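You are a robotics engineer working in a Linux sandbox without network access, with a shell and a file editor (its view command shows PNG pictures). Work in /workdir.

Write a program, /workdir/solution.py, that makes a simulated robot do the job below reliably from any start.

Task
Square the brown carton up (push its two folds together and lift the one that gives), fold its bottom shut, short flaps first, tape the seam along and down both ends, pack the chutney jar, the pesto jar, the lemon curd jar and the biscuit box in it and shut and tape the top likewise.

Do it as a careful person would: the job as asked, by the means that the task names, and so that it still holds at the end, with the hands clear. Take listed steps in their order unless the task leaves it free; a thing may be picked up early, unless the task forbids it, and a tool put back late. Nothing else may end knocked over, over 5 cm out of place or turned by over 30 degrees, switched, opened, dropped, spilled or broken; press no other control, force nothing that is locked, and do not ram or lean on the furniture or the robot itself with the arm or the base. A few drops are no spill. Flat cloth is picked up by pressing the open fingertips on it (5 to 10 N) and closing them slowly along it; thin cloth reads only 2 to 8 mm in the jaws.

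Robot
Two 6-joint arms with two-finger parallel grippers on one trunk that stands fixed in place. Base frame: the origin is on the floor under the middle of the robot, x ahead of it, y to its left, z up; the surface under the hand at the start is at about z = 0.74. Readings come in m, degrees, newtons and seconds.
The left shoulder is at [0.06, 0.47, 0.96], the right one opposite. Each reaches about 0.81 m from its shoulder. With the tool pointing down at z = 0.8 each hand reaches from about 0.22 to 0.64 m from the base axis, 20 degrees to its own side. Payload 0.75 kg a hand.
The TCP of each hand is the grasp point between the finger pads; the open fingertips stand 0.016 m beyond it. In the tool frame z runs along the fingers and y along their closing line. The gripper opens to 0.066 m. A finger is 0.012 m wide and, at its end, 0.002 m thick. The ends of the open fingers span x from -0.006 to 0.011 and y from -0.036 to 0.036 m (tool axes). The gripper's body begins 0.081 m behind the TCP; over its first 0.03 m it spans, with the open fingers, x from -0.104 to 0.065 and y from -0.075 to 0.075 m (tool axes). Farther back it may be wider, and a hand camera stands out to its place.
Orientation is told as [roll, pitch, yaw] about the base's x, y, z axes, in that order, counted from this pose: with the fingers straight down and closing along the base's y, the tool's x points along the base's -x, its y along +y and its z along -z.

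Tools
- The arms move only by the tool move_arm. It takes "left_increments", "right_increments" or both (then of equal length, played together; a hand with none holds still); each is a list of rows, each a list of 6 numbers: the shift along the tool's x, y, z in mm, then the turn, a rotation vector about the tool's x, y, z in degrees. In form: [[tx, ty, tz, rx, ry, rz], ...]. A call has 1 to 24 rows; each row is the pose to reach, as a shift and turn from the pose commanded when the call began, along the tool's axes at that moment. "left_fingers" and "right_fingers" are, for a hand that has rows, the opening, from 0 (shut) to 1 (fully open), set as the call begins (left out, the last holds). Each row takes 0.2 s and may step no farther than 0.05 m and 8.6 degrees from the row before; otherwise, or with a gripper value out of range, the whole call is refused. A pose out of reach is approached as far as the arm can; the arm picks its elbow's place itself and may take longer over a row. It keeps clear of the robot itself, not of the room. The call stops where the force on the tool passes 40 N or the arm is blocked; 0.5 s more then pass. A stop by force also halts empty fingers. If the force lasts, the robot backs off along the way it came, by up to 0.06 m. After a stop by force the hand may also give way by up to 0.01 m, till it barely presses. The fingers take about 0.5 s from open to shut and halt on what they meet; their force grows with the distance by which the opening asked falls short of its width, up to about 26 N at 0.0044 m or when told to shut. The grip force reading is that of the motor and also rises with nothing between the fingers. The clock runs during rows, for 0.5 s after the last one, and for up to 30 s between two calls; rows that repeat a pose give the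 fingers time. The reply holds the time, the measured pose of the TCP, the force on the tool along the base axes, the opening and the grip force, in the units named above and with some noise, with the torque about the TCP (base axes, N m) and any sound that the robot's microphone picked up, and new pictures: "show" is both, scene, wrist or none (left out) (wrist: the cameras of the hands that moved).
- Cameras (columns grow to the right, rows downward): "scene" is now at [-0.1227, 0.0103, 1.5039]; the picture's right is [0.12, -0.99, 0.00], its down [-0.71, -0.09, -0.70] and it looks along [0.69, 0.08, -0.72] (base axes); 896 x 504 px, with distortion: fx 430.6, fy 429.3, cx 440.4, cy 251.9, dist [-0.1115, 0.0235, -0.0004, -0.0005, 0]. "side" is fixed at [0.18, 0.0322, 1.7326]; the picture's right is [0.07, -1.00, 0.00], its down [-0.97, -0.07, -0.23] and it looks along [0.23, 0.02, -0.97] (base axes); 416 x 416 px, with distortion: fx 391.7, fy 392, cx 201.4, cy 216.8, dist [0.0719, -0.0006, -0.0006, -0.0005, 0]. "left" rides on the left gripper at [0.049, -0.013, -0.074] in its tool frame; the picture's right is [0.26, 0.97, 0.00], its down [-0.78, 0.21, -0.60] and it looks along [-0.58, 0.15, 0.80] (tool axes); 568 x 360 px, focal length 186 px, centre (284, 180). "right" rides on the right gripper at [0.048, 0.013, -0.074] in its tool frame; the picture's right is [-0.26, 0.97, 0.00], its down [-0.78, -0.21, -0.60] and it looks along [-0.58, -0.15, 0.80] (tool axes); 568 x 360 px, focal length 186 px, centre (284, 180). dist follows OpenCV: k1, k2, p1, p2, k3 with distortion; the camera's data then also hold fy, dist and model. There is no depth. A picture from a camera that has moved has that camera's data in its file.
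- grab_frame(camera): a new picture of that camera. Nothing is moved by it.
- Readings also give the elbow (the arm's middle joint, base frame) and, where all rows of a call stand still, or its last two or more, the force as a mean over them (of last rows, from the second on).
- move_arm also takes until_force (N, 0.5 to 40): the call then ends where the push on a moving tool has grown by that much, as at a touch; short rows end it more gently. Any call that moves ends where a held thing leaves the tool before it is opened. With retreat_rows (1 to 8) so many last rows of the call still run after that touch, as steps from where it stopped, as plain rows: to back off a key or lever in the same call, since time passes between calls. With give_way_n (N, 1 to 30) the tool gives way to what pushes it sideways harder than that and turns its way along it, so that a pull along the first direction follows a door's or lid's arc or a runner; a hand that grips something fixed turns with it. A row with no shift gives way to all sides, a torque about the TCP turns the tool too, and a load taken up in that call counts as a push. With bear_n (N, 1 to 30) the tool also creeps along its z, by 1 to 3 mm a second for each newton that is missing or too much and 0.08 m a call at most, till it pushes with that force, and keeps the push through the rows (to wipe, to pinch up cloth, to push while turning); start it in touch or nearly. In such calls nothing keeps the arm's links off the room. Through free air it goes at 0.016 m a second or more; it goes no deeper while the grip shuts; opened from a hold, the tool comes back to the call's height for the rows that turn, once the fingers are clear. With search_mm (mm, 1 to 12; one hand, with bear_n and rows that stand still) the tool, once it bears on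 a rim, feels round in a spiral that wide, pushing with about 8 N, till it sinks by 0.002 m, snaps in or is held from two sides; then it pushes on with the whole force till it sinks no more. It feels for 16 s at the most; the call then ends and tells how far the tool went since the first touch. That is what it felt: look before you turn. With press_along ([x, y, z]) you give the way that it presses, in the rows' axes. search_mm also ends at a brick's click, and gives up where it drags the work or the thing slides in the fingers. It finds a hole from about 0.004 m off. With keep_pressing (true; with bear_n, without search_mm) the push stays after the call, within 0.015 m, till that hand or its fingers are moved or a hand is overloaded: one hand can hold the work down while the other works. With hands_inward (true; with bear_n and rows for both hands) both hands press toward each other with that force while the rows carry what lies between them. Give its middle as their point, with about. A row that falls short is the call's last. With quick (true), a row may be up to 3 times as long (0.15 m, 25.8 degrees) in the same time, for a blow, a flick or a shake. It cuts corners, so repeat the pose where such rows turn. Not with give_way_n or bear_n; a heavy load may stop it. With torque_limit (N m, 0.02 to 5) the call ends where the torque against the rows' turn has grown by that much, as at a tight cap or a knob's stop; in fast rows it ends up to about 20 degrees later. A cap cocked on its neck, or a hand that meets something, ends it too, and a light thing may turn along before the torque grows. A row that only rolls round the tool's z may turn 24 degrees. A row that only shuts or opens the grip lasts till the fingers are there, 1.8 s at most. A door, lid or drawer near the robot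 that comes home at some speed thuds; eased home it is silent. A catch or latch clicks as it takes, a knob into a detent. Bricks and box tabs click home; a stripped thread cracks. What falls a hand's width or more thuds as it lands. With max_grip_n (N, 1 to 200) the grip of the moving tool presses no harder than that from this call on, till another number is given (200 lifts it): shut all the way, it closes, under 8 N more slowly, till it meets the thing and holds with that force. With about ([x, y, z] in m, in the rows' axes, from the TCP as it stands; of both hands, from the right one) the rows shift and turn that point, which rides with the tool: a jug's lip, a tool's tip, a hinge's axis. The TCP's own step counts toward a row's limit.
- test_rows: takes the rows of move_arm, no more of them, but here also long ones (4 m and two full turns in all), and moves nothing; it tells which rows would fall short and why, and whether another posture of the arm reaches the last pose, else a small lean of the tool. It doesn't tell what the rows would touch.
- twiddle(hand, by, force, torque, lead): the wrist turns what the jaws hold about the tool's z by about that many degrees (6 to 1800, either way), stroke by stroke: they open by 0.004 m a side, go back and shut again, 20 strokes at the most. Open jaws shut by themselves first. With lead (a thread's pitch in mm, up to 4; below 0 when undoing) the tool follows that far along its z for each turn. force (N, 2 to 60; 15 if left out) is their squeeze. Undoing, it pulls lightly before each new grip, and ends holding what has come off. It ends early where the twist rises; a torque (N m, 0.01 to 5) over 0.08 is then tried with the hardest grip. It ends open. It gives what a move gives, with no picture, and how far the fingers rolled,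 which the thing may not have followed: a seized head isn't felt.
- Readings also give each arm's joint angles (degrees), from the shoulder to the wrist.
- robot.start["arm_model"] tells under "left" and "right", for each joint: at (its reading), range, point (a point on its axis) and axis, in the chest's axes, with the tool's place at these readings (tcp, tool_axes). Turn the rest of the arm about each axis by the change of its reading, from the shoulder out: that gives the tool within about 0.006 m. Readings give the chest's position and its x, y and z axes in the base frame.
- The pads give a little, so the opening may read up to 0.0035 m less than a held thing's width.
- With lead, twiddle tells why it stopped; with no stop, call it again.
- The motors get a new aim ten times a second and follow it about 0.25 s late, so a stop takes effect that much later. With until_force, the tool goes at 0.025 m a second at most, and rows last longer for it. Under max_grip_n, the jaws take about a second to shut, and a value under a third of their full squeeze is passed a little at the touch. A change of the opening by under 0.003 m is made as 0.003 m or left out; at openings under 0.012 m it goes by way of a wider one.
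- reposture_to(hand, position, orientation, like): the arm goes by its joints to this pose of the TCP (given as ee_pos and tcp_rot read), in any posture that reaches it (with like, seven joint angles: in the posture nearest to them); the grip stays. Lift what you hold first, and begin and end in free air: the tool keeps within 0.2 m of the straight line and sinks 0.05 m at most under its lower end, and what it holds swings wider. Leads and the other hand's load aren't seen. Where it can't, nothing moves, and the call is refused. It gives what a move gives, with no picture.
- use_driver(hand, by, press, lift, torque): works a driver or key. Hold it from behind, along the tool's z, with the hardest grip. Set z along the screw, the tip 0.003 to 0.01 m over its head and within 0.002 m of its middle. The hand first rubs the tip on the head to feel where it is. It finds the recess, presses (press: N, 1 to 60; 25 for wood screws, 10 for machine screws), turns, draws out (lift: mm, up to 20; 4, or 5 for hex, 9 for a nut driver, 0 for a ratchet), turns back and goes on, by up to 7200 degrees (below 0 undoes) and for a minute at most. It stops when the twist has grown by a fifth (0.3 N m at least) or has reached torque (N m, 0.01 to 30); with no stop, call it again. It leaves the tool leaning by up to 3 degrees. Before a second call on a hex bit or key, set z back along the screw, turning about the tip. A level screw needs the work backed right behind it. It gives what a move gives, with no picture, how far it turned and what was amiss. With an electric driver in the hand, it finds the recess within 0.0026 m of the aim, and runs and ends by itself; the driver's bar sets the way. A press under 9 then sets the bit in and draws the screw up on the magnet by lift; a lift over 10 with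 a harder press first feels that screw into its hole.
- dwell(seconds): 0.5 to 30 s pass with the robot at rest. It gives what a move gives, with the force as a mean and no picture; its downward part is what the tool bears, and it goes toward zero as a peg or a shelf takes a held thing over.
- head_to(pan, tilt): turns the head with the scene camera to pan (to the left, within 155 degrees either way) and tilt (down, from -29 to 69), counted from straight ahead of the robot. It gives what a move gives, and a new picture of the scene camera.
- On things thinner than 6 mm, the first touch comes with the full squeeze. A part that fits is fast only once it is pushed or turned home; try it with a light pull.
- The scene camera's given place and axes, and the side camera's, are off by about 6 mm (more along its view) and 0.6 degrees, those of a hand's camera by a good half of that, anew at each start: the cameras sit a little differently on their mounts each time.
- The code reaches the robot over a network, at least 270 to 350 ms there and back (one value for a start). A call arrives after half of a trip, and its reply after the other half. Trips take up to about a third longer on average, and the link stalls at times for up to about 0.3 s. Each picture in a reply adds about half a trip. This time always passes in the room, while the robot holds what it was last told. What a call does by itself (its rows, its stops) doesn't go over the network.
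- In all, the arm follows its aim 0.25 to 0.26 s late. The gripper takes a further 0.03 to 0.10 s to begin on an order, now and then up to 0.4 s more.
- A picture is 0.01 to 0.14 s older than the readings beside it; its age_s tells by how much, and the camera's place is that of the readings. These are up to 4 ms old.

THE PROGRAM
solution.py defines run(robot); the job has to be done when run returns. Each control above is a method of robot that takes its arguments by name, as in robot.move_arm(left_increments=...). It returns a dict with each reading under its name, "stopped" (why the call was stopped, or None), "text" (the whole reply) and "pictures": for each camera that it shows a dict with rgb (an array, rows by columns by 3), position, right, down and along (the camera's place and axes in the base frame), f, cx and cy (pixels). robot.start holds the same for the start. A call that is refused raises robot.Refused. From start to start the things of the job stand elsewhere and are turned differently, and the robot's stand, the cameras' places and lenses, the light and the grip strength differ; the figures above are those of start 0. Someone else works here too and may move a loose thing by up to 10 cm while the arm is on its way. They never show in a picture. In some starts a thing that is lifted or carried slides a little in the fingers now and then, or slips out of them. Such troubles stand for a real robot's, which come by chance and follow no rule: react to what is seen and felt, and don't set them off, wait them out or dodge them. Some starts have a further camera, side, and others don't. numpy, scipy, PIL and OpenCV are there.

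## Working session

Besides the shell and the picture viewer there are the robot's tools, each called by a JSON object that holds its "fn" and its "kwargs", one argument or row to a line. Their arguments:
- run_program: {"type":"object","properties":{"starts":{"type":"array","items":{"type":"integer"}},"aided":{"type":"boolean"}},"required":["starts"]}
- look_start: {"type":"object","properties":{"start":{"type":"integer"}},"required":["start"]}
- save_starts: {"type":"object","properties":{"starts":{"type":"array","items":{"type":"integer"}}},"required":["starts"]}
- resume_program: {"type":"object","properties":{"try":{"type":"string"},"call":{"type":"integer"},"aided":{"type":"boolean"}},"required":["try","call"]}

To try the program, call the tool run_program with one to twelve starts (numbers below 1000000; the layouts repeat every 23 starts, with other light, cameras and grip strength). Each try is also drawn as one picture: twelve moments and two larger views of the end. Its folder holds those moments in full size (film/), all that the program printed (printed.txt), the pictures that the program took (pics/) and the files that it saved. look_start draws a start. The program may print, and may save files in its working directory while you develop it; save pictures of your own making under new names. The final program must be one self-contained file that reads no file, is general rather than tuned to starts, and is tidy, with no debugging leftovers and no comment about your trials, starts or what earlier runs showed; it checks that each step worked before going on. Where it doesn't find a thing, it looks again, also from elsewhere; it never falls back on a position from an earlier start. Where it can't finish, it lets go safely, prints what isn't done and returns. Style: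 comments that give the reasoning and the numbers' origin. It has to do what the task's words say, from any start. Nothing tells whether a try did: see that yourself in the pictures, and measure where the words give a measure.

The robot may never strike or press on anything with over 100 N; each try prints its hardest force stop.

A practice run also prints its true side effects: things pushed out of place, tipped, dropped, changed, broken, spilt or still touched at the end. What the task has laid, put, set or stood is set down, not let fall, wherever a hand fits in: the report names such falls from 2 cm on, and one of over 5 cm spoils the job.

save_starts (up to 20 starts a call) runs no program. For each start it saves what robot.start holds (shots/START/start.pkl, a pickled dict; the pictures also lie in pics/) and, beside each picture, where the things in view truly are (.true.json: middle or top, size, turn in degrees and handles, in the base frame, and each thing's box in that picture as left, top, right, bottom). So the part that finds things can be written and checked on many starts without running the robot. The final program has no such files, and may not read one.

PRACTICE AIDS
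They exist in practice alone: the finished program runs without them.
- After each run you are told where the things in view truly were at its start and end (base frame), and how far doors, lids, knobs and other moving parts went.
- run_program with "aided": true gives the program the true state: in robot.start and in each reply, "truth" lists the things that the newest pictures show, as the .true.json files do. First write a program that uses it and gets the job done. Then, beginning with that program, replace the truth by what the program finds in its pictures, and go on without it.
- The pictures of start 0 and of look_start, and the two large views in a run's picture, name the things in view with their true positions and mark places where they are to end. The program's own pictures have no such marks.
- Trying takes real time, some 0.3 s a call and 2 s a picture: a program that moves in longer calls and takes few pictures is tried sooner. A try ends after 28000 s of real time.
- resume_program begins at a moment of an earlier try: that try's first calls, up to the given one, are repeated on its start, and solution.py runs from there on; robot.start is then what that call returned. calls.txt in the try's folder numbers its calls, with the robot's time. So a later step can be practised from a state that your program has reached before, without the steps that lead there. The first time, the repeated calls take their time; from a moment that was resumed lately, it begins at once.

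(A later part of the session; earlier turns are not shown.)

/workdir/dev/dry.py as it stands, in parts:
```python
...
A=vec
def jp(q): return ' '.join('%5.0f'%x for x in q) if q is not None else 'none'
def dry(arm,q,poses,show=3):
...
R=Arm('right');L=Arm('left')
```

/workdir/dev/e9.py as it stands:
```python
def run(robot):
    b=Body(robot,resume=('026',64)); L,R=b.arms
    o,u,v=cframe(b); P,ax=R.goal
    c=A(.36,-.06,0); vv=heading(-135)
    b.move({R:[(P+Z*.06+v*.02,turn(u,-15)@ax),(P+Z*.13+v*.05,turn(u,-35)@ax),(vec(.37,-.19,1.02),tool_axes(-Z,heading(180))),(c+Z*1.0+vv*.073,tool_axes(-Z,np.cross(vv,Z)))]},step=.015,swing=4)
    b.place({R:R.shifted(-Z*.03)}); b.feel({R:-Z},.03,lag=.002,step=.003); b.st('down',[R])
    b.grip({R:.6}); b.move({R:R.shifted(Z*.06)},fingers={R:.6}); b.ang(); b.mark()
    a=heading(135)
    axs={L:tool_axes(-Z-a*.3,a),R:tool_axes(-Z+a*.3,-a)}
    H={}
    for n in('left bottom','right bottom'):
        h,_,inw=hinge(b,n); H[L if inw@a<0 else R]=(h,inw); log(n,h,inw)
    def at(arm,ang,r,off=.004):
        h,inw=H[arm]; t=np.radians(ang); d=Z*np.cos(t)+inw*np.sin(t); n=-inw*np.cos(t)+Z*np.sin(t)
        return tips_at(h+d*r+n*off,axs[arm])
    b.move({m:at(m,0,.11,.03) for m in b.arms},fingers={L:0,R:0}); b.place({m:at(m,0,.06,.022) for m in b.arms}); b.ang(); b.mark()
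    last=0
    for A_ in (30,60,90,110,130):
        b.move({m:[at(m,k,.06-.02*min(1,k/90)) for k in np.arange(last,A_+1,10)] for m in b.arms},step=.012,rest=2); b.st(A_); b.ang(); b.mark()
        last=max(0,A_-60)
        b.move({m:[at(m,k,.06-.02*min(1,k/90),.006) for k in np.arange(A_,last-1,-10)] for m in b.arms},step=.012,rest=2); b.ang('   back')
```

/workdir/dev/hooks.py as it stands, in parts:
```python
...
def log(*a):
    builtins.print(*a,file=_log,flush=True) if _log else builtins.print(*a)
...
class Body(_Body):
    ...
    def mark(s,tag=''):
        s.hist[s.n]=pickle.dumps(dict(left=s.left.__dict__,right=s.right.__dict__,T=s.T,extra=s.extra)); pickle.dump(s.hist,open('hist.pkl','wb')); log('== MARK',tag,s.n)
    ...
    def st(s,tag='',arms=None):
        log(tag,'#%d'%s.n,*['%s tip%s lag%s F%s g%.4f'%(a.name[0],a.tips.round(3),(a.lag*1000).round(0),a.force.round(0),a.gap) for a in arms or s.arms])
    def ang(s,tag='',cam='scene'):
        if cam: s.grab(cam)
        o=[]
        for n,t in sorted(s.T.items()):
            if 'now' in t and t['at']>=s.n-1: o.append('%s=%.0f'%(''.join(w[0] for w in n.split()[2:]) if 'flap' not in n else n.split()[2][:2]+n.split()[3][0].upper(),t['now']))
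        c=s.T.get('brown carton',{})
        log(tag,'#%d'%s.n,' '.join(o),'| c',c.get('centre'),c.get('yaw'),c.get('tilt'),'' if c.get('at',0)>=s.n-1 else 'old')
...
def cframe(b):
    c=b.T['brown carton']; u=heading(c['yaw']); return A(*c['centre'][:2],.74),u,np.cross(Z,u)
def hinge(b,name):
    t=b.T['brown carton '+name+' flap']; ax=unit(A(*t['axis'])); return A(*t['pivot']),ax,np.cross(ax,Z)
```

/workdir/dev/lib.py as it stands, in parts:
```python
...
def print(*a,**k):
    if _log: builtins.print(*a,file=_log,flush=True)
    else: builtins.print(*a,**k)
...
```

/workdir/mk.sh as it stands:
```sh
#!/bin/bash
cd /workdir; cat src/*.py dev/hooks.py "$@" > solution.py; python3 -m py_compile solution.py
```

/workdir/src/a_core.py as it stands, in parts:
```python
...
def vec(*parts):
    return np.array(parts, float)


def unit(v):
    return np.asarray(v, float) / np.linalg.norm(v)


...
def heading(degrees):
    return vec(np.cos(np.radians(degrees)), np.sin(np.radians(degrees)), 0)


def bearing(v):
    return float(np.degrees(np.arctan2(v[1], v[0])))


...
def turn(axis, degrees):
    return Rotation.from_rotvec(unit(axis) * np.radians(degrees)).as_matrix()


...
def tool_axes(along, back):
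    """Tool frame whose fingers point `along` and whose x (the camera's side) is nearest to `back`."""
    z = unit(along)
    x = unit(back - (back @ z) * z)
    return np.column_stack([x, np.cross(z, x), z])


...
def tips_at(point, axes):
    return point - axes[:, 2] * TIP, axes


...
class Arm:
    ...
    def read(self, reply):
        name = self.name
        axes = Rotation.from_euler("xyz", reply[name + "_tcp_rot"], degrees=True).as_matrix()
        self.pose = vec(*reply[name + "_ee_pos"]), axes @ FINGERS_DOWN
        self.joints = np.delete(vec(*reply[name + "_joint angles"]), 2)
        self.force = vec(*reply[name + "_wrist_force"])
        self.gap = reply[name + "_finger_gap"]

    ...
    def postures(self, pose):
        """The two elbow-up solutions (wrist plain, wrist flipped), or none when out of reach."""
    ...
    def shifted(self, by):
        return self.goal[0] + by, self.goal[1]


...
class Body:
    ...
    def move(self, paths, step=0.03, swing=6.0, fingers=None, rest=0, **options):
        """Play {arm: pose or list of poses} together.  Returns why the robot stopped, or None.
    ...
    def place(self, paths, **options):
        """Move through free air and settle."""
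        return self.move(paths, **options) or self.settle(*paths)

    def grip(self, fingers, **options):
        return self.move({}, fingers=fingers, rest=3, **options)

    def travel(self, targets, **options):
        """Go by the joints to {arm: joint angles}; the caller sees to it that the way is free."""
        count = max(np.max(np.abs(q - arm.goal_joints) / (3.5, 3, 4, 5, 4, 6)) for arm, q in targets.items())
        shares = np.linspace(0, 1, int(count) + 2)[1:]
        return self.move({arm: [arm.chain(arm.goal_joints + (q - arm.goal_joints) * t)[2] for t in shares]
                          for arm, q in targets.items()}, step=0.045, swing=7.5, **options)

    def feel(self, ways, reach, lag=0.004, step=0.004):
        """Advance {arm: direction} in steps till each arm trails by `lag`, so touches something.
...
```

{"fn": "resume_program", "kwargs": {
  "try": "026_start0",
  "call": 64,
  "aided": true
}}

```text
start 0: the program crashed; ended at 106 s after 9 calls; force stops 0; side effects: none; picture: runs/029_start0/film.png
truly, at the start (base frame, m): brown carton middle [0.358, 0.006, 0.742], turned -72.0 degrees; chutney jar middle [0.684, 0.192, 0.778], turned 73.0 degrees; brown carton inside top [0.316, -0.008, 0.818], turned -72.0 degrees; pesto jar middle [0.605, 0.204, 0.778], turned 82.0 degrees; lemon curd jar middle [0.526, 0.217, 0.778], turned 91.0 degrees; biscuit box middle [0.447, 0.229, 0.774], turned 81.0 degrees; brown carton back bottom flap middle [0.319, -0.164, 0.751], turned to 0.0 degrees (shut 90.0, open 0.0); brown carton back wall middle [0.404, -0.137, 0.751], turned to 178.0 degrees (shut 90.0, open 0.0); brown carton front bottom flap middle [0.274, -0.021, 0.742], turned to 0.0 degrees (shut 90.0,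 open 0.0); brown carton left bottom flap middle [0.27, 0.004, 0.748], turned to 0.0 degrees (shut 90.0, open 0.0); brown carton left wall middle [0.351, 0.03, 0.748], turned to 2.0 degrees (shut 90.0, open 0.0); brown carton back top flap middle [0.488, -0.11, 0.751], turned to 0.0 degrees (shut 90.0, open 0.0); brown carton front top flap middle [0.443, 0.033, 0.742], turned to 0.0 degrees (shut 90.0, open 0.0); brown carton left top flap middle [0.432, 0.055, 0.748], turned to 0.0 degrees (shut 90.0, open 0.0); pantry tray middle [0.558, 0.212, 0.746], turned 81.0 degrees
truly, at the end (base frame, m): brown carton middle [0.414, 0.006, 0.866], turned 138.0 degrees; chutney jar middle [0.684, 0.192, 0.778], turned 73.0 degrees; brown carton inside top [0.362, -0.051, 0.911], turned 138.0 degrees; pesto jar middle [0.605, 0.204, 0.778], turned 82.0 degrees; lemon curd jar middle [0.526, 0.217, 0.778], turned 91.0 degrees; biscuit box middle [0.447, 0.229, 0.774], turned 81.0 degrees; brown carton back bottom flap middle [0.288, -0.084, 0.955], turned to -1.3 degrees (shut 90.0, open 0.0); brown carton right bottom flap middle [0.276, 0.031, 0.951], turned to 0.0 degrees (shut 90.0, open 0.0); brown carton left bottom flap middle [0.426, -0.108, 0.951], turned to 0.0 degrees (shut 90.0, open 0.0); brown carton back wall middle [0.288, -0.083, 0.866], turned to 102.6 degrees (shut 90.0, open 0.0); brown carton front bottom flap middle [0.413, 0.005, 0.955], turned to 1.2 degrees (shut 90.0, open 0.0); brown carton right wall middle [0.276, 0.031, 0.866], turned to 77.4 degrees (shut 90.0, open 0.0); brown carton left wall middle [0.426, -0.108, 0.866], turned to 77.4 degrees (shut 90.0, open 0.0); brown carton back top flap middle [0.288, -0.084, 0.778], turned to -1.9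 degrees (shut 90.0, open 0.0); brown carton right top flap middle [0.276, 0.031, 0.782], turned to 0.0 degrees (shut 90.0, open 0.0); brown carton left top flap middle [0.426, -0.108, 0.782], turned to 0.0 degrees (shut 90.0, open 0.0)
truly, parts that move: brown carton back bottom flap turns from 90 (shut) to 0 (open) degrees: 0 at the start, -5.4 to 0 on the way, -1.3 at the end; brown carton back wall turns from 90 (shut) to 0 (open) degrees: 178 at the start, 91.6 to 178 on the way, 102.6 at the end; brown carton front bottom flap turns from 90 (shut) to 0 (open) degrees: 0 at the start, 0 to 1.2 on the way, 1.2 at the end; brown carton left bottom flap turns from 90 (shut) to 0 (open) degrees: 0 at the start, 0 to 0 on the way, 0 at the end; brown carton left wall turns from 90 (shut) to 0 (open) degrees: 2 at the start, 2 to 88.4 on the way, 77.4 at the end; brown carton back top flap turns from 90 (shut) to 0 (open) degrees: 0 at the start, -2.3 to 0 on the way, -1.9 at the end; brown carton front top flap turns from 90 (shut) to 0 (open) degrees: 0 at the start, 0 to 0.1 on the way, 0.1 at the end; brown carton left top flap turns from 90 (shut) to 0 (open) degrees: 0 at the start, 0 to 0 on the way, 0 at the end
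Traceback (most recent call last):
  File "solution.py", line 360, in run
    b.move({m:at(m,0,.11,.03) for m in b.arms},fingers={L:0,R:0}); b.place({m:at(m,0,.06,.022) for m in b.arms}); b.ang(); b.mark()
    ~~~~~~^^^^^^^^^^^^^^^^^^^^^^^^^^^^^^^^^^^^^^^^^^^^^^^^^^^^^^^
  File "solution.py", line 227, in move
    rows[arm] += [arm.aim(pose) for pose in between(arm.goal, end, max(1, int(np.ceil(count - 1e-6))))]
                  ~~~~~~~^^^^^^
  File "solution.py", line 142, in aim
    raise Failed(f"the {self.name} arm cannot reach {np.round(pose[0], 3)}")
<run_path>.Failed: the right arm cannot reach [ 0.377 -0.124  1.033]
```

```bash
cd /workdir && ./L; python3 dev/mont.py last scene 0.9 4 300,100,720,440
```

```text
/workdir/runs/029_start0/ 01:25
down #70 r tip[ 0.306 -0.106  0.961] lag[  2.  -5. -10.] F[-0.  5. 19.] g0.0025
 #73 baB=-1 baT=-2 bw=103 frB=1 leB=0 leT=0 lw=77 riB=0 riT=0 rw=77 | c [0.414, 0.006, 0.866] 138.0 90 
== MARK  73
left bottom [ 0.426 -0.108  0.913] [-0.5708  0.8211  0.    ]
right bottom [0.276 0.031 0.913] [ 0.5708 -0.8211  0.    ]
/workdir/runs/029_start0 2 (756, 306)
```

View /workdir/v/m.png

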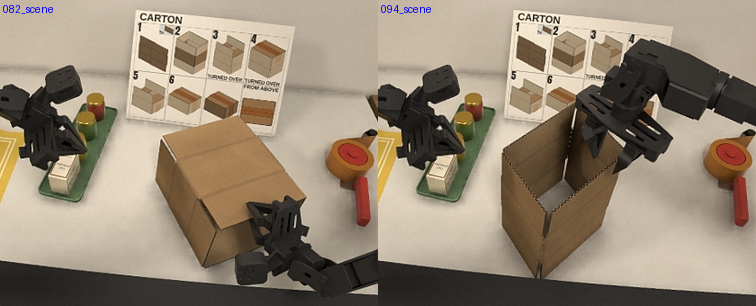

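```bash
cd /workdir && python3 - <<'E'
s=open('dev/e9.py').read()
i=s.index("    o,u,v=cframe"); j=s.index("    a=heading(135)")
s=s[:i]+s[j:]
s=s.replace("('026',64)","('029',73)").replace("axs={L:tool_axes(-Z-a*.3,a),R:tool_axes(-Z+a*.3,-a)}","axs={L:tool_axes(-Z-a*.3,heading(-25)),R:tool_axes(-Z+a*.3,a)}")
s=s.replace("    b.move({m:at(m,0,.11,.03) for m in b.arms},fingers={L:0,R:0});","    b.travel({m:m.postures(at(m,0,.11,.03))[0] for m in b.arms},fingers={L:0,R:0}); log(L.joints,R.joints);")
open('dev/e10.py','w').write(s)
E
./mk.sh dev/e10.py; cat > /tmp/ik.py <<'E'
exec(open('/workdir/dev/dry.py').read())
a=heading(135)
for h in(-25,-45,-80):
  print(jp(L.postures(tips_at(A(.26,.05,1.02),tool_axes(-Z-a*.3,heading(h))))[0]),jp(L.postures(tips_at(A(.3,0,.9),tool_axes(-Z-a*.3,heading(h))))[0]))
print(jp(R.postures(tips_at(A(.44,-.13,1.02),tool_axes(-Z+a*.3,a)))[0]))
E
python3 /tmp/ik.py
```

```text
   67     9    84    -7    71  -135    65    26    83    -7    56  -136
   67     9    84    -7    71  -156    65    26    83    -7    56  -157
   67     9    84    -7    71   168    65    26    83    -7    56   167
   35    35    44    17   103    84
```

{"fn": "resume_program", "kwargs": {
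  "try": "029_start0",
  "call": 73,
  "aided": true
}}

```text
start 0: the program ran to its end; ended at 149 s after 25 calls; force stops 0; side effects: carton back bottom is still touched; carton front bottom is still touched; picture: runs/030_start0/film.png
truly, at the start (base frame, m): brown carton middle [0.358, 0.006, 0.742], turned -72.0 degrees; chutney jar middle [0.684, 0.192, 0.778], turned 73.0 degrees; brown carton inside top [0.316, -0.008, 0.818], turned -72.0 degrees; pesto jar middle [0.605, 0.204, 0.778], turned 82.0 degrees; lemon curd jar middle [0.526, 0.217, 0.778], turned 91.0 degrees; biscuit box middle [0.447, 0.229, 0.774], turned 81.0 degrees; brown carton back bottom flap middle [0.319, -0.164, 0.751], turned to 0.0 degrees (shut 90.0, open 0.0); brown carton back wall middle [0.404, -0.137, 0.751], turned to 178.0 degrees (shut 90.0, open 0.0); brown carton front bottom flap middle [0.274, -0.021, 0.742], turned to 0.0 degrees (shut 90.0, open 0.0); brown carton left bottom flap middle [0.27, 0.004, 0.748], turned to 0.0 degrees (shut 90.0, open 0.0); brown carton left wall middle [0.351, 0.03, 0.748], turned to 2.0 degrees (shut 90.0, open 0.0); brown carton back top flap middle [0.488, -0.11, 0.751], turned to 0.0 degrees (shut 90.0, open 0.0); brown carton front top flap middle [0.443, 0.033, 0.742], turned to 0.0 degrees (shut 90.0, open 0.0); brown carton left top flap middle [0.432, 0.055, 0.748], turned to 0.0 degrees (shut 90.0, open 0.0); pantry tray middle [0.558, 0.212, 0.746], turned 81.0 degrees
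truly, at the end (base frame, m): brown carton middle [0.332, 0.031, 0.866], turned -122.0 degrees; chutney jar middle [0.684, 0.192, 0.778], turned 73.0 degrees; brown carton inside top [0.396, -0.009, 0.913], turned -122.0 degrees; pesto jar middle [0.605, 0.204, 0.778], turned 82.0 degrees; lemon curd jar middle [0.526, 0.217, 0.778], turned 91.0 degrees; biscuit box middle [0.447, 0.229, 0.774], turned 81.0 degrees; brown carton front bottom flap middle [0.331, 0.032, 0.955], turned to 1.7 degrees (shut 90.0, open 0.0); brown carton back bottom flap middle [0.354, -0.117, 0.958], turned to 1.9 degrees (shut 90.0, open 0.0); brown carton back wall middle [0.357, -0.119, 0.869], turned to 139.7 degrees (shut 90.0, open 0.0); brown carton left bottom flap middle [0.397, 0.042, 0.953], turned to 0.2 degrees (shut 90.0, open 0.0); brown carton right bottom flap middle [0.288, -0.128, 0.953], turned to -0.2 degrees (shut 90.0, open 0.0); brown carton left wall middle [0.399, 0.041, 0.868], turned to 40.3 degrees (shut 90.0, open 0.0); brown carton right wall middle [0.29, -0.129, 0.868], turned to 40.3 degrees (shut 90.0, open 0.0); brown carton back top flap middle [0.359, -0.12, 0.78], turned to -0.3 degrees (shut 90.0, open 0.0); brown carton front top flap middle [0.334, 0.03, 0.778], turned to 0.7 degrees (shut 90.0, open 0.0); brown carton left top flap middle [0.401, 0.04, 0.783], turned to -0.0 degrees (shut 90.0, open 0.0)
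truly, parts that move: brown carton back bottom flap turns from 90 (shut) to 0 (open) degrees: 0 at the start, -5.4 to 2 on the way, 1.9 at the end; brown carton back wall turns from 90 (shut) to 0 (open) degrees: 178 at the start, 91.6 to 178 on the way, 139.7 at the end; brown carton front bottom flap turns from 90 (shut) to 0 (open) degrees: 0 at the start, -1.5 to 1.7 on the way, 1.7 at the end; brown carton left bottom flap turns from 90 (shut) to 0 (open) degrees: 0 at the start, 0 to 4.5 on the way, 0.2 at the end; brown carton left wall turns from 90 (shut) to 0 (open) degrees: 2 at the start, 2 to 88.4 on the way, 40.3 at the end; brown carton back top flap turns from 90 (shut) to 0 (open) degrees: 0 at the start, -2.3 to 0 on the way, -0.3 at the end; brown carton front top flap turns from 90 (shut) to 0 (open) degrees: 0 at the start, 0 to 7.2 on the way, 0.7 at the end; brown carton left top flap turns from 90 (shut) to 0 (open) degrees: 0 at the start, 0 to 0 on the way, -0 at the end
```

```bash
cd /workdir && ./L; python3 dev/mont.py last scene 0.9 4 300,100,720,440
```

```text
/workdir/runs/030_start0/ 01:28
left bottom [ 0.426 -0.108  0.913] [-0.5708  0.8211  0.    ]
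right bottom [0.276 0.031 0.913] [ 0.5708 -0.8211  0.    ]
[  67.7    7.3   85.1   -7.    71.1 -135.9] [ 34.9  36.2  41.2  17.4 104.9  83.7]
 #78 baB=-1 bw=103 frB=1 frT=1 leB=0 leT=0 lw=77 riB=0 riT=0 rw=77 | c [0.414, 0.006, 0.866] 138.0 90 
== MARK  78
30 #79 l tip[0.284 0.011 0.966] lag[ 5.  1. -5.] F[-6.  9. -1.] g0.0000 r tip[ 0.418 -0.093  0.964] lag[-5.  5. -3.] F[5. 0. 5.] g0.0000
 #80 baB=-2 baT=-1 bw=134 frB=-1 leB=4 leT=0 lw=46 riB=6 riT=0 rw=46 | c [0.438, 0.023, 0.866] 167.0 90 
== MARK  80
   back #82 baB=-1 baT=-1 bw=120 frB=-1 leB=2 leT=0 lw=60 riB=1 riT=0 rw=60 | c [0.425, 0.032, 0.87] 169.0 89 
60 #83 l tip[ 0.295 -0.004  0.948] lag[ 3.  3. -8.] F[-6.  8.  1.] g0.0000 r tip[ 0.41  -0.079  0.946] lag[-6.  3. -6.] F[ 2. -1.  6.] g0.0000
 #84 baB=-2 baT=-1 bw=149 frB=-2 leB=3 leT=0 lw=31 riB=4 riT=0 rw=31 | c [0.432, 0.013, 0.866] -180.0 90 
== MARK  84
   back #86 baB=-1 baT=-1 bw=124 frB=-1 leB=2 leT=0 lw=56 riB=1 riT=0 rw=56 | c [0.406, 0.012, 0.868] -179.0 82 
90 #87 l tip[ 0.297 -0.005  0.926] lag[ 2.  3. -9.] F[ 1. -2.  4.] g0.0000 r tip[ 0.403 -0.073  0.92 ] lag[-0. -2. -3.] F[-0. -3.  3.] g0.0000
 #88 baB=-1 bw=150 frB=-1 frT=0 leB=3 leT=0 lw=30 riB=3 riT=0 rw=30 | c [0.404, 0.022, 0.866] -163.0 90 
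== MARK  88
   back #90 baB=-0 bw=136 frB=-0 frT=0 leB=1 leT=0 lw=44 riB=1 riT=0 rw=44 | c [0.388, 0.032, 0.867] -166.0 91 
110 #91 l tip[ 0.297 -0.003  0.913] lag[  2.   2. -10.] F[ 0. -2.  4.] g0.0000 r tip[ 0.401 -0.069  0.917] lag[  2.  -7. -14.] F[ 4.  3. 16.] g0.0000
 #92 baB=-0 bw=150 frB=0 frT=1 leB=2 leT=0 lw=30 riB=2 riT=0 rw=30 | c [0.389, 0.026, 0.867] -155.0 90 
== MARK  92
   back #94 baB=-0 baT=-1 bw=136 frB=1 frT=1 leB=1 leT=0 lw=44 riB=1 rw=44 | c [0.341, 0.037, 0.868] -135.0 91 
130 #95 l tip[0.295 0.002 0.897] lag[ 0.  2. -6.] F[ 4. -8.  2.] g0.0000 r tip[ 0.403 -0.076  0.894] lag[ 4. -5. -4.] F[2. 1. 3.] g0.0000
 #96 baB=2 baT=-0 bw=137 frB=2 frT=1 leB=0 leT=0 lw=43 riB=-0 rw=43 | c [0.335, 0.032, 0.866] -129.0 90 
== MARK  96
   back #98 baB=2 baT=-0 bw=140 frB=2 frT=1 leB=0 leT=-0 lw=40 riB=-0 rw=40 | c [0.332, 0.031, 0.866] -122.0 89 
/workdir/runs/030_start0 12 (1512, 918)
```

View /workdir/v/m.png

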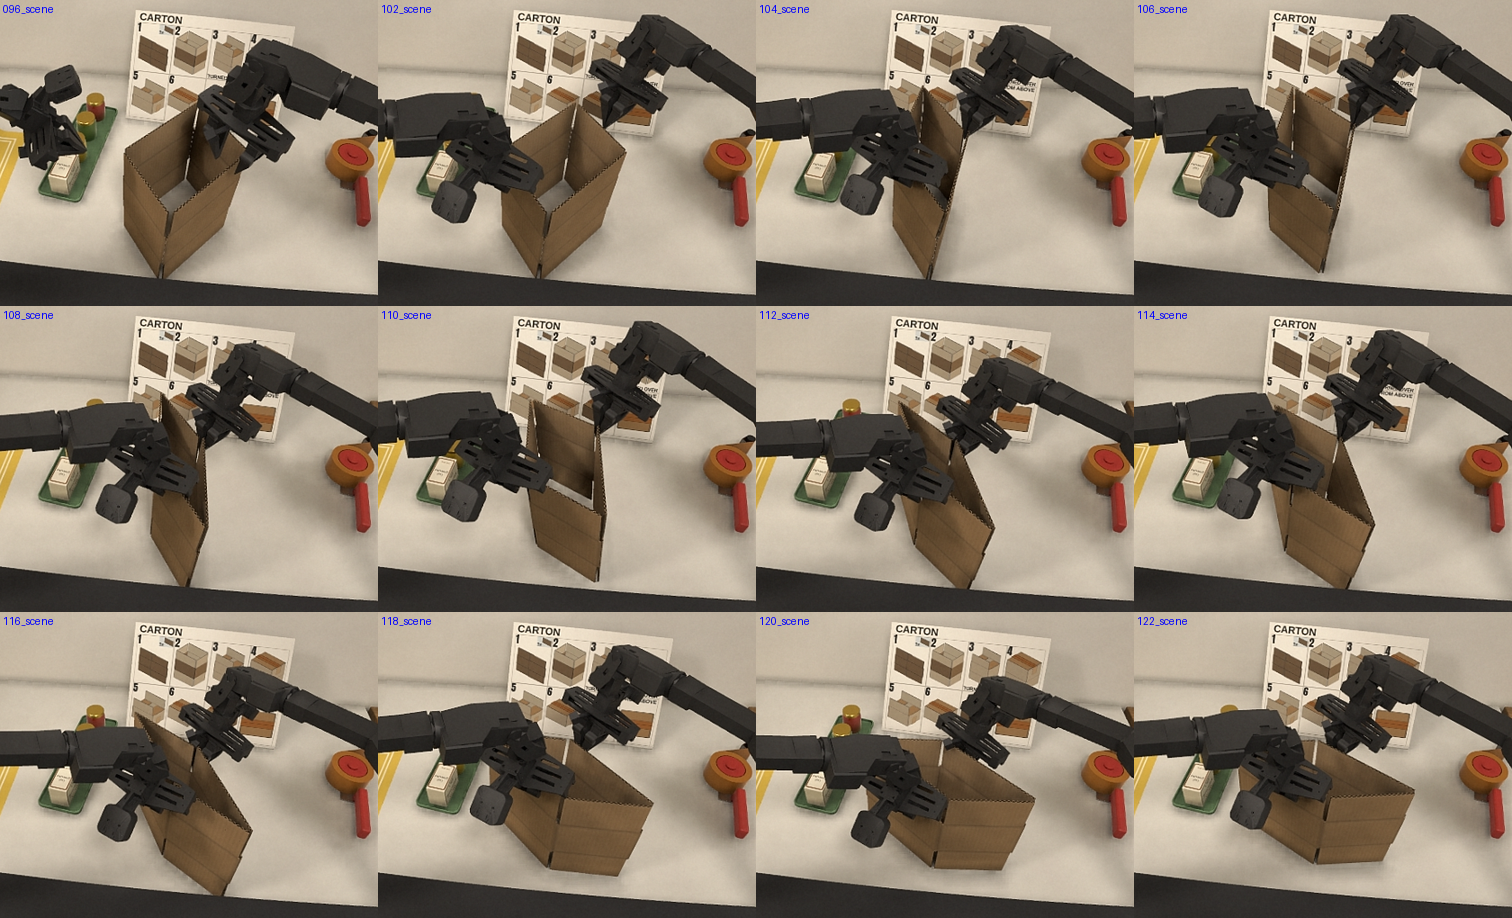

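```bash
cd /workdir
cat > dev/e10.py <<'E'
def run(robot):
    b=Body(robot,resume=('030',78)); L,R=b.arms
    hl,hr=hinge(b,'right bottom')[0],hinge(b,'left bottom')[0]
    a=unit(hl-hr); c=(hl+hr)/2
    H={L:(c+a*.102,-a),R:(c-a*.102,a)}
    axs={m:tool_axes(-Z+H[m][1]*.3,H[m][1]) for m in b.arms}
    def at(arm,ang,r,off=.006):
        h,inw=H[arm]; t=np.radians(ang); d=Z*np.cos(t)+inw*np.sin(t); n=-inw*np.cos(t)+Z*np.sin(t)
        return tips_at(h+d*r+n*off,axs[arm])
    b.move({m:at(m,0,.06,.035) for m in b.arms},fingers={L:1,R:1}); b.place({m:at(m,0,.06,.022) for m in b.arms}); b.ang(); b.mark()
    last=0
    for A_ in (10,30,60,90,110):
        b.move({m:[at(m,k,.06-.01*min(1,k/90)) for k in np.arange(last,A_+1,10)] for m in b.arms},step=.012,rest=2); b.st(A_); b.ang(); b.mark()
        last=max(0,A_-60)
        b.move({m:[at(m,k,.06-.01*min(1,k/90),.009) for k in np.arange(A_,last-1,-10)] for m in b.arms},step=.012,rest=2); b.ang('   back')
E
./mk.sh dev/e10.py
```

```text
(no output)
```

{"fn": "resume_program", "kwargs": {
  "try": "030_start0",
  "call": 78,
  "aided": true
}}

```text
start 0: the program ran to its end; ended at 152 s after 24 calls; force stops 0; side effects: carton back bottom is still touched; carton front bottom is still touched; carton left bottom is still touched; carton right bottom is still touched; carton does not stay where it was left; picture: runs/031_start0/film.png
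truly, at the start (base frame, m): brown carton middle [0.358, 0.006, 0.742], turned -72.0 degrees; chutney jar middle [0.684, 0.192, 0.778], turned 73.0 degrees; brown carton inside top [0.316, -0.008, 0.818], turned -72.0 degrees; pesto jar middle [0.605, 0.204, 0.778], turned 82.0 degrees; lemon curd jar middle [0.526, 0.217, 0.778], turned 91.0 degrees; biscuit box middle [0.447, 0.229, 0.774], turned 81.0 degrees; brown carton back bottom flap middle [0.319, -0.164, 0.751], turned to 0.0 degrees (shut 90.0, open 0.0); brown carton back wall middle [0.404, -0.137, 0.751], turned to 178.0 degrees (shut 90.0, open 0.0); brown carton front bottom flap middle [0.274, -0.021, 0.742], turned to 0.0 degrees (shut 90.0, open 0.0); brown carton left bottom flap middle [0.27, 0.004, 0.748], turned to 0.0 degrees (shut 90.0, open 0.0); brown carton left wall middle [0.351, 0.03, 0.748], turned to 2.0 degrees (shut 90.0, open 0.0); brown carton back top flap middle [0.488, -0.11, 0.751], turned to 0.0 degrees (shut 90.0, open 0.0); brown carton front top flap middle [0.443, 0.033, 0.742], turned to 0.0 degrees (shut 90.0, open 0.0); brown carton left top flap middle [0.432, 0.055, 0.748], turned to 0.0 degrees (shut 90.0, open 0.0); pantry tray middle [0.558, 0.212, 0.746], turned 81.0 degrees
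truly, at the end (base frame, m): brown carton middle [0.374, 0.04, 0.886], turned -140.0 degrees; chutney jar middle [0.684, 0.192, 0.778], turned 73.0 degrees; brown carton inside top [0.414, -0.017, 0.941], turned -140.0 degrees; pesto jar middle [0.605, 0.204, 0.778], turned 82.0 degrees; lemon curd jar middle [0.526, 0.217, 0.778], turned 91.0 degrees; biscuit box middle [0.447, 0.229, 0.774], turned 81.0 degrees; brown carton front bottom flap middle [0.358, 0.043, 0.973], turned to 0.4 degrees (shut 90.0, open 0.0); brown carton back bottom flap middle [0.336, -0.108, 0.974], turned to -0.1 degrees (shut 90.0, open 0.0); brown carton back wall middle [0.353, -0.111, 0.887], turned to 138.7 degrees (shut 90.0, open 0.0); brown carton left bottom flap middle [0.424, 0.031, 0.983], turned to 1.4 degrees (shut 90.0, open 0.0); brown carton right bottom flap middle [0.271, -0.096, 0.957], turned to 1.5 degrees (shut 90.0, open 0.0); brown carton left wall middle [0.441, 0.028, 0.9], turned to 41.3 degrees (shut 90.0, open 0.0); brown carton right wall middle [0.286, -0.099, 0.874], turned to 41.3 degrees (shut 90.0, open 0.0); brown carton back top flap middle [0.371, -0.114, 0.8], turned to -1.4 degrees (shut 90.0, open 0.0); brown carton left top flap middle [0.458, 0.026, 0.816], turned to 0.0 degrees (shut 90.0, open 0.0); brown carton front top flap middle [0.392, 0.037, 0.799], turned to 1.3 degrees (shut 90.0, open 0.0)
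truly, parts that move: brown carton back bottom flap turns from 90 (shut) to 0 (open) degrees: 0 at the start, -1.3 to 0 on the way, -0.1 at the end; brown carton back wall turns from 90 (shut) to 0 (open) degrees: 178 at the start, 102.4 to 178 on the way, 138.7 at the end; brown carton front bottom flap turns from 90 (shut) to 0 (open) degrees: 0 at the start, -1.3 to 1.2 on the way, 0.4 at the end; brown carton left bottom flap turns from 90 (shut) to 0 (open) degrees: 0 at the start, 0 to 5.7 on the way, 1.4 at the end; brown carton left wall turns from 90 (shut) to 0 (open) degrees: 2 at the start, 2 to 77.6 on the way, 41.3 at the end; brown carton back top flap turns from 90 (shut) to 0 (open) degrees: 0 at the start, -1.9 to 0 on the way, -1.4 at the end; brown carton front top flap turns from 90 (shut) to 0 (open) degrees: 0 at the start, 0 to 1.6 on the way, 1.3 at the end; brown carton left top flap turns from 90 (shut) to 0 (open) degrees: 0 at the start, 0 to 0 on the way, 0 at the end
```

```bash
cd /workdir && ./L; python3 dev/mont.py last scene 0.9 4 300,100,720,440
```

```text
/workdir/runs/031_start0/ 01:30
 #82 baB=-1 bw=102 frB=1 frT=1 leB=0 leT=0 lw=78 riB=0 riT=0 rw=78 | c [0.412, 0.008, 0.866] 138.0 90 
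== MARK  82
10 #83 l tip[0.278 0.029 0.973] lag[ 1. -1. -1.] F[-5.  7. -0.] g0.0659 r tip[ 0.426 -0.108  0.973] lag[-3.  3. -1.] F[10.  6.  2.] g0.0659
 #84 baB=-1 bw=113 frB=0 frT=1 leB=6 leT=0 lw=67 riB=6 riT=0 rw=67 | c [0.404, 0.018, 0.866] 157.0 90 
== MARK  84
   back #86 baB=-1 bw=112 frB=0 frT=1 leB=1 leT=0 lw=68 riB=1 riT=0 rw=68 | c [0.402, 0.021, 0.866] 158.0 90 
30 #87 l tip[0.289 0.013 0.97 ] lag[ 4.  2. -5.] F[-6.  9. -2.] g0.0659 r tip[ 0.411 -0.093  0.968] lag[-2.  1. -3.] F[12.  8.  2.] g0.0659
 #88 baB=-1 baT=-1 bw=136 frB=-1 leB=4 leT=0 lw=44 riB=2 riT=0 rw=44 | c [0.42, 0.037, 0.866] -179.0 90 
== MARK  88
   back #90 baB=-1 baT=-1 bw=119 frB=-1 leB=1 leT=0 lw=61 riB=1 riT=0 rw=61 | c [0.399, 0.059, 0.873] 177.0 93 
60 #91 l tip[ 0.3   -0.004  0.953] lag[ 8.  5. -8.] F[-6.  8. -0.] g0.0657 r tip[ 0.4   -0.081  0.954] lag[ -6.   2. -10.] F[10.  6.  4.] g0.0659
 #92 baB=-1 baT=-0 bw=150 frB=-1 leB=3 leT=0 lw=30 riB=3 riT=0 rw=30 | c [0.429, 0.038, 0.866] -167.0 90 
== MARK  92
   back #94 baB=-1 baT=-0 bw=122 frB=-0 leB=2 leT=0 lw=58 riB=2 riT=0 rw=58 | c [0.407, 0.041, 0.876] -165.0 86 
90 #95 l tip[ 0.312 -0.005  0.927] lag[ 1.  2. -8.] F[-0. -0.  3.] g0.0659 r tip[ 0.389 -0.07   0.925] lag[-0. -3. -6.] F[ 2. -0.  5.] g0.0659
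 #96 baB=-1 baT=-0 bw=151 frB=-0 frT=0 leB=2 leT=0 lw=29 riB=2 riT=0 rw=29 | c [0.384, 0.045, 0.866] -142.0 90 
== MARK  96
   back #98 baB=-1 baT=-0 bw=127 frB=0 frT=0 leB=1 leT=0 lw=53 riB=2 riT=0 rw=53 | c [0.358, 0.041, 0.867] -148.0 87 
110 #99 l tip[ 0.314 -0.008  0.914] lag[ -2.   5. -13.] F[-0. -3.  9.] g0.0659 r tip[ 0.391 -0.07   0.915] lag[ -1.  -5. -14.] F[ 2. -2. 15.] g0.0649
 #100 baB=-0 baT=-2 bw=152 frB=-0 frT=2 leB=2 leT=0 lw=28 riB=1 riT=0 rw=28 | c [0.372, 0.04, 0.867] -133.0 90 
== MARK  100
   back #102 baB=-0 baT=-1 bw=139 frB=0 frT=1 leB=1 leT=0 lw=41 riB=2 riT=0 rw=41 | c [0.375, 0.04, 0.887] -140.0 81 
/workdir/runs/031_start0 12 (1512, 918)
```

View /workdir/v/m.png

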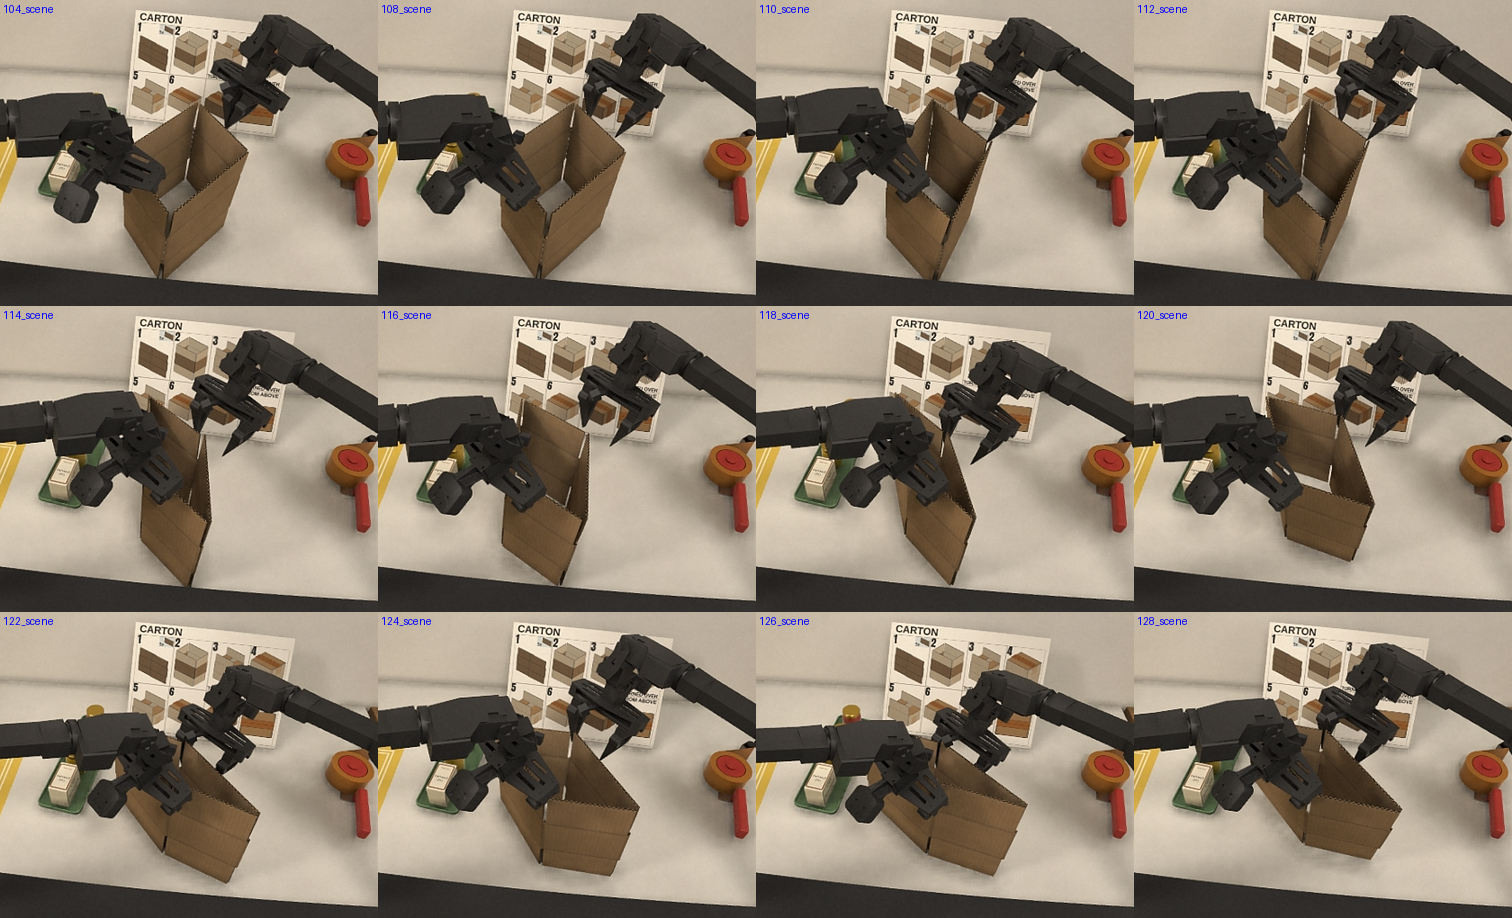

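```bash
cd /workdir
cat > dev/e10.py <<'E'
def run(robot):
    b=Body(robot,resume=('026',64)); L,R=b.arms
    o,u,v=cframe(b); P,ax=R.goal
    c=A(.36,-.06,0)
    def hang(hd,dip=0):
        uu=heading(hd); return turn(np.cross(Z,uu),dip)@tool_axes(-Z,uu)
    u0=bearing(u); vv=heading(-135)
    b.move({R:[(P+Z*.06+v*.02,turn(u,-15)@ax),(P+Z*.13+v*.05,turn(u,-35)@ax),(P+Z*.13+v*.07,hang(u0))]},step=.015,swing=4); b.ang('vertical')
    b.move({R:[(vec(.37,-.19,1.02),hang(-145,12)),(c+Z*1.0+vv*.073,hang(135,12))]},step=.015,swing=4); b.ang('yawed')
    b.move({R:(c+Z*1.0+vv*.073,hang(135))}); b.ang('level')
    b.place({R:R.shifted(-Z*.015)}); b.feel({R:-Z},.03,lag=.002,step=.003); b.st('down',[R]); b.ang(); b.mark()
    b.grip({R:.6}); b.move({R:R.shifted(Z*.06)},fingers={R:.6}); b.ang()
    hl,hr=hinge(b,'right bottom')[0],hinge(b,'left bottom')[0]
    a=unit(hl-hr); c=(hl+hr)/2
    H={L:(c+a*.102,-a),R:(c-a*.102,a)}
    axs={m:tool_axes(-Z+H[m][1]*.3,H[m][1]) for m in b.arms}
    def at(arm,ang,r,off=.006):
        h,inw=H[arm]; t=np.radians(ang); d=Z*np.cos(t)+inw*np.sin(t); n=-inw*np.cos(t)+Z*np.sin(t)
        return tips_at(h+d*r+n*off,axs[arm])
    b.travel({m:m.postures(at(m,0,.11,.03))[0] for m in b.arms},fingers={L:1,R:1})
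    b.place({m:at(m,0,.06,.022) for m in b.arms}); b.ang(); b.mark()
    last=0
    for A_ in (30,60,90,110):
        b.move({m:[at(m,k,.06-.01*min(1,k/90)) for k in np.arange(last,A_+1,10)] for m in b.arms},step=.012,rest=2); b.st(A_); b.ang(); b.mark()
        last=max(0,A_-60)
        b.move({m:[at(m,k,.06-.01*min(1,k/90),.009) for k in np.arange(A_,last-1,-10)] for m in b.arms},step=.012,rest=2); b.ang('   back')
E
./mk.sh dev/e10.py
```

```text
(no output)
```

{"fn": "resume_program", "kwargs": {
  "try": "026_start0",
  "call": 64,
  "aided": true
}}

```text
start 0: the program ran to its end; ended at 150 s after 37 calls; force stops 0; side effects: carton left bottom is still touched; carton front bottom is still touched; carton back bottom is still touched; carton right bottom is still touched; picture: runs/032_start0/film.png
truly, at the start (base frame, m): brown carton middle [0.358, 0.006, 0.742], turned -72.0 degrees; chutney jar middle [0.684, 0.192, 0.778], turned 73.0 degrees; brown carton inside top [0.316, -0.008, 0.818], turned -72.0 degrees; pesto jar middle [0.605, 0.204, 0.778], turned 82.0 degrees; lemon curd jar middle [0.526, 0.217, 0.778], turned 91.0 degrees; biscuit box middle [0.447, 0.229, 0.774], turned 81.0 degrees; brown carton back bottom flap middle [0.319, -0.164, 0.751], turned to 0.0 degrees (shut 90.0, open 0.0); brown carton back wall middle [0.404, -0.137, 0.751], turned to 178.0 degrees (shut 90.0, open 0.0); brown carton front bottom flap middle [0.274, -0.021, 0.742], turned to 0.0 degrees (shut 90.0, open 0.0); brown carton left bottom flap middle [0.27, 0.004, 0.748], turned to 0.0 degrees (shut 90.0, open 0.0); brown carton left wall middle [0.351, 0.03, 0.748], turned to 2.0 degrees (shut 90.0, open 0.0); brown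 carton back top flap middle [0.488, -0.11, 0.751], turned to 0.0 degrees (shut 90.0, open 0.0); brown carton front top flap middle [0.443, 0.033, 0.742], turned to 0.0 degrees (shut 90.0, open 0.0); brown carton left top flap middle [0.432, 0.055, 0.748], turned to 0.0 degrees (shut 90.0, open 0.0); pantry tray middle [0.558, 0.212, 0.746], turned 81.0 degrees
truly, at the end (base frame, m): brown carton middle [0.363, 0.03, 0.911], turned -170.0 degrees; chutney jar middle [0.684, 0.192, 0.778], turned 73.0 degrees; brown carton inside top [0.378, -0.056, 0.926], turned -170.0 degrees; pesto jar middle [0.605, 0.204, 0.778], turned 82.0 degrees; lemon curd jar middle [0.526, 0.217, 0.778], turned 91.0 degrees; biscuit box middle [0.447, 0.229, 0.774], turned 81.0 degrees; brown carton left bottom flap middle [0.411, -0.035, 0.974], turned to 17.7 degrees (shut 90.0, open 0.0); brown carton front bottom flap middle [0.363, 0.007, 0.996], turned to -13.9 degrees (shut 90.0, open 0.0); brown carton left wall middle [0.42, -0.012, 0.894], turned to 43.2 degrees (shut 90.0, open 0.0); brown carton right bottom flap middle [0.224, -0.078, 0.962], turned to 5.8 degrees (shut 90.0, open 0.0); brown carton back bottom flap middle [0.278, -0.122, 0.949], turned to -5.2 degrees (shut 90.0, open 0.0); brown carton right wall middle [0.22, -0.046, 0.884], turned to 43.2 degrees (shut 90.0, open 0.0); brown carton back wall middle [0.276, -0.087, 0.867], turned to 136.8 degrees (shut 90.0, open 0.0); brown carton front top flap middle [0.362, 0.061, 0.828], turned to 0.3 degrees (shut 90.0, open 0.0); brown carton left top flap middle [0.418, 0.018, 0.815], turned to 0.1 degrees (shut 90.0, open 0.0); brown carton right top flap middle [0.218, -0.015, 0.805], turned to -1.4 degrees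 (shut 90.0, open 0.0)
truly, parts that move: brown carton back bottom flap turns from 90 (shut) to 0 (open) degrees: 0 at the start, -17.7 to 0 on the way, -5.2 at the end; brown carton back wall turns from 90 (shut) to 0 (open) degrees: 178 at the start, 91.6 to 178 on the way, 136.8 at the end; brown carton front bottom flap turns from 90 (shut) to 0 (open) degrees: 0 at the start, -25.8 to 1.2 on the way, -13.9 at the end; brown carton left bottom flap turns from 90 (shut) to 0 (open) degrees: 0 at the start, 0 to 35.9 on the way, 17.7 at the end; brown carton left wall turns from 90 (shut) to 0 (open) degrees: 2 at the start, 2 to 88.4 on the way, 43.2 at the end; brown carton back top flap turns from 90 (shut) to 0 (open) degrees: 0 at the start, -0.2 to 0 on the way, -0.2 at the end; brown carton front top flap turns from 90 (shut) to 0 (open) degrees: 0 at the start, -2.9 to 1.5 on the way, 0.3 at the end; brown carton left top flap turns from 90 (shut) to 0 (open) degrees: 0 at the start, 0 to 0.1 on the way, 0.1 at the end
```

```bash
cd /workdir && ./L; python3 dev/mont.py last scene 0.8 4 300,100,720,440 -8:
```

```text
/workdir/runs/032_start0/ 01:34
vertical #66 baB=-2 baT=0 bw=96 frB=1 frT=1 leB=0 leT=0 lw=84 riB=0 riT=0 rw=84 | c [0.251, -0.225, 0.904] -61.0 85 
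yawed #69 baB=-2 baT=0 bw=96 frB=1 leB=0 leT=0 lw=84 riB=0 riT=0 rw=84 | c [0.417, 0.002, 0.891] 138.0 89 
level #71 baB=-3 baT=0 bw=96 frB=1 leB=0 leT=0 lw=84 riB=0 riT=0 rw=84 | c [0.4, 0.016, 0.887] 137.0 89 
down #76 r tip[ 0.309 -0.11   0.963] lag[-0. -1. -3.] F[1. 1. 5.] g0.0025
 #77 baB=-2 baT=0 bw=96 frB=1 leB=0 leT=0 lw=84 riB=0 riT=0 rw=84 | c [0.406, 0.014, 0.867] 138.0 90 
== MARK  77
 #80 baB=-2 baT=0 bw=96 frB=1 frT=1 leB=0 lw=84 riB=0 riT=0 rw=84 | c [0.407, 0.014, 0.866] 138.0 90 
 #85 baB=-2 baT=-0 bw=96 frB=1 leB=1 leT=0 lw=84 riB=0 riT=0 rw=84 | c [0.407, 0.014, 0.866] 138.0 90 
== MARK  85
30 #86 l tip[0.286 0.014 0.969] lag[ 5.  2. -4.] F[-7. 10. -1.] g0.0657 r tip[ 0.413 -0.093  0.973] lag[-5.  2. -8.] F[10.  6.  9.] g0.0659
 #87 baB=-2 bw=103 frB=-6 frT=0 leB=36 leT=-0 lw=77 riB=12 riT=0 rw=77 | c [0.398, -0.005, 0.866] 149.0 90 
== MARK  87
   back #89 baB=-2 bw=100 frB=-1 frT=2 leB=16 leT=-0 lw=80 riB=1 riT=0 rw=80 | c [0.395, 0.001, 0.866] 149.0 90 
60 #90 l tip[ 0.29  -0.004  0.954] lag[16.  6. -9.] F[-12.  13.   4.] g0.0653 r tip[ 0.422 -0.1    0.958] lag[-29.  23. -13.] F[15.  1.  9.] g0.0659
 #91 baB=-2 bw=135 frB=-26 frT=-3 leB=35 leT=-0 lw=45 riB=1 riT=0 rw=45 | c [0.41, -0.032, 0.866] 168.0 90 
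== MARK  91
   back #93 baB=-2 bw=115 frB=-10 frT=1 leB=17 leT=-0 lw=65 riB=2 riT=0 rw=65 | c [0.374, 0.005, 0.866] 172.0 90 
90 #94 l tip[ 0.312 -0.007  0.938] lag[ -0.   4. -19.] F[-1.  1. 11.] g0.0655 r tip[ 0.401 -0.077  0.933] lag[-12.   5. -14.] F[10.  2. 16.] g0.0653
 #95 baB=-16 bw=146 frB=-20 frT=0 leB=24 leT=-0 lw=34 riB=12 riT=0 rw=34 | c [0.377, -0.007, 0.866] -168.0 90 
== MARK  95
   back #97 baB=-5 bw=127 frB=-15 frT=0 leB=18 leT=-0 lw=53 riB=6 riT=0 rw=53 | c [0.369, 0.025, 0.923] -174.0 102 
110 #98 l tip[ 0.319 -0.012  0.936] lag[ -8.   9. -35.] F[ 2. -5. 22.] g0.0657 r tip[ 0.412 -0.083  0.917] lag[-23.  10. -16.] F[12.  2. 14.] g0.0645
 #99 baB=-18 bw=147 frB=-18 frT=0 leB=21 leT=-0 lw=33 riB=10 riT=-8 rw=33 | c [0.386, 0.002, 0.878] -169.0 102 
== MARK  99
   back #101 baB=-5 bw=137 frB=-14 frT=0 leB=18 leT=0 lw=43 riB=6 riT=-1 rw=43 | c [0.363, 0.03, 0.911] -170.0 111 
/workdir/runs/032_start0 8 (1344, 544)
```

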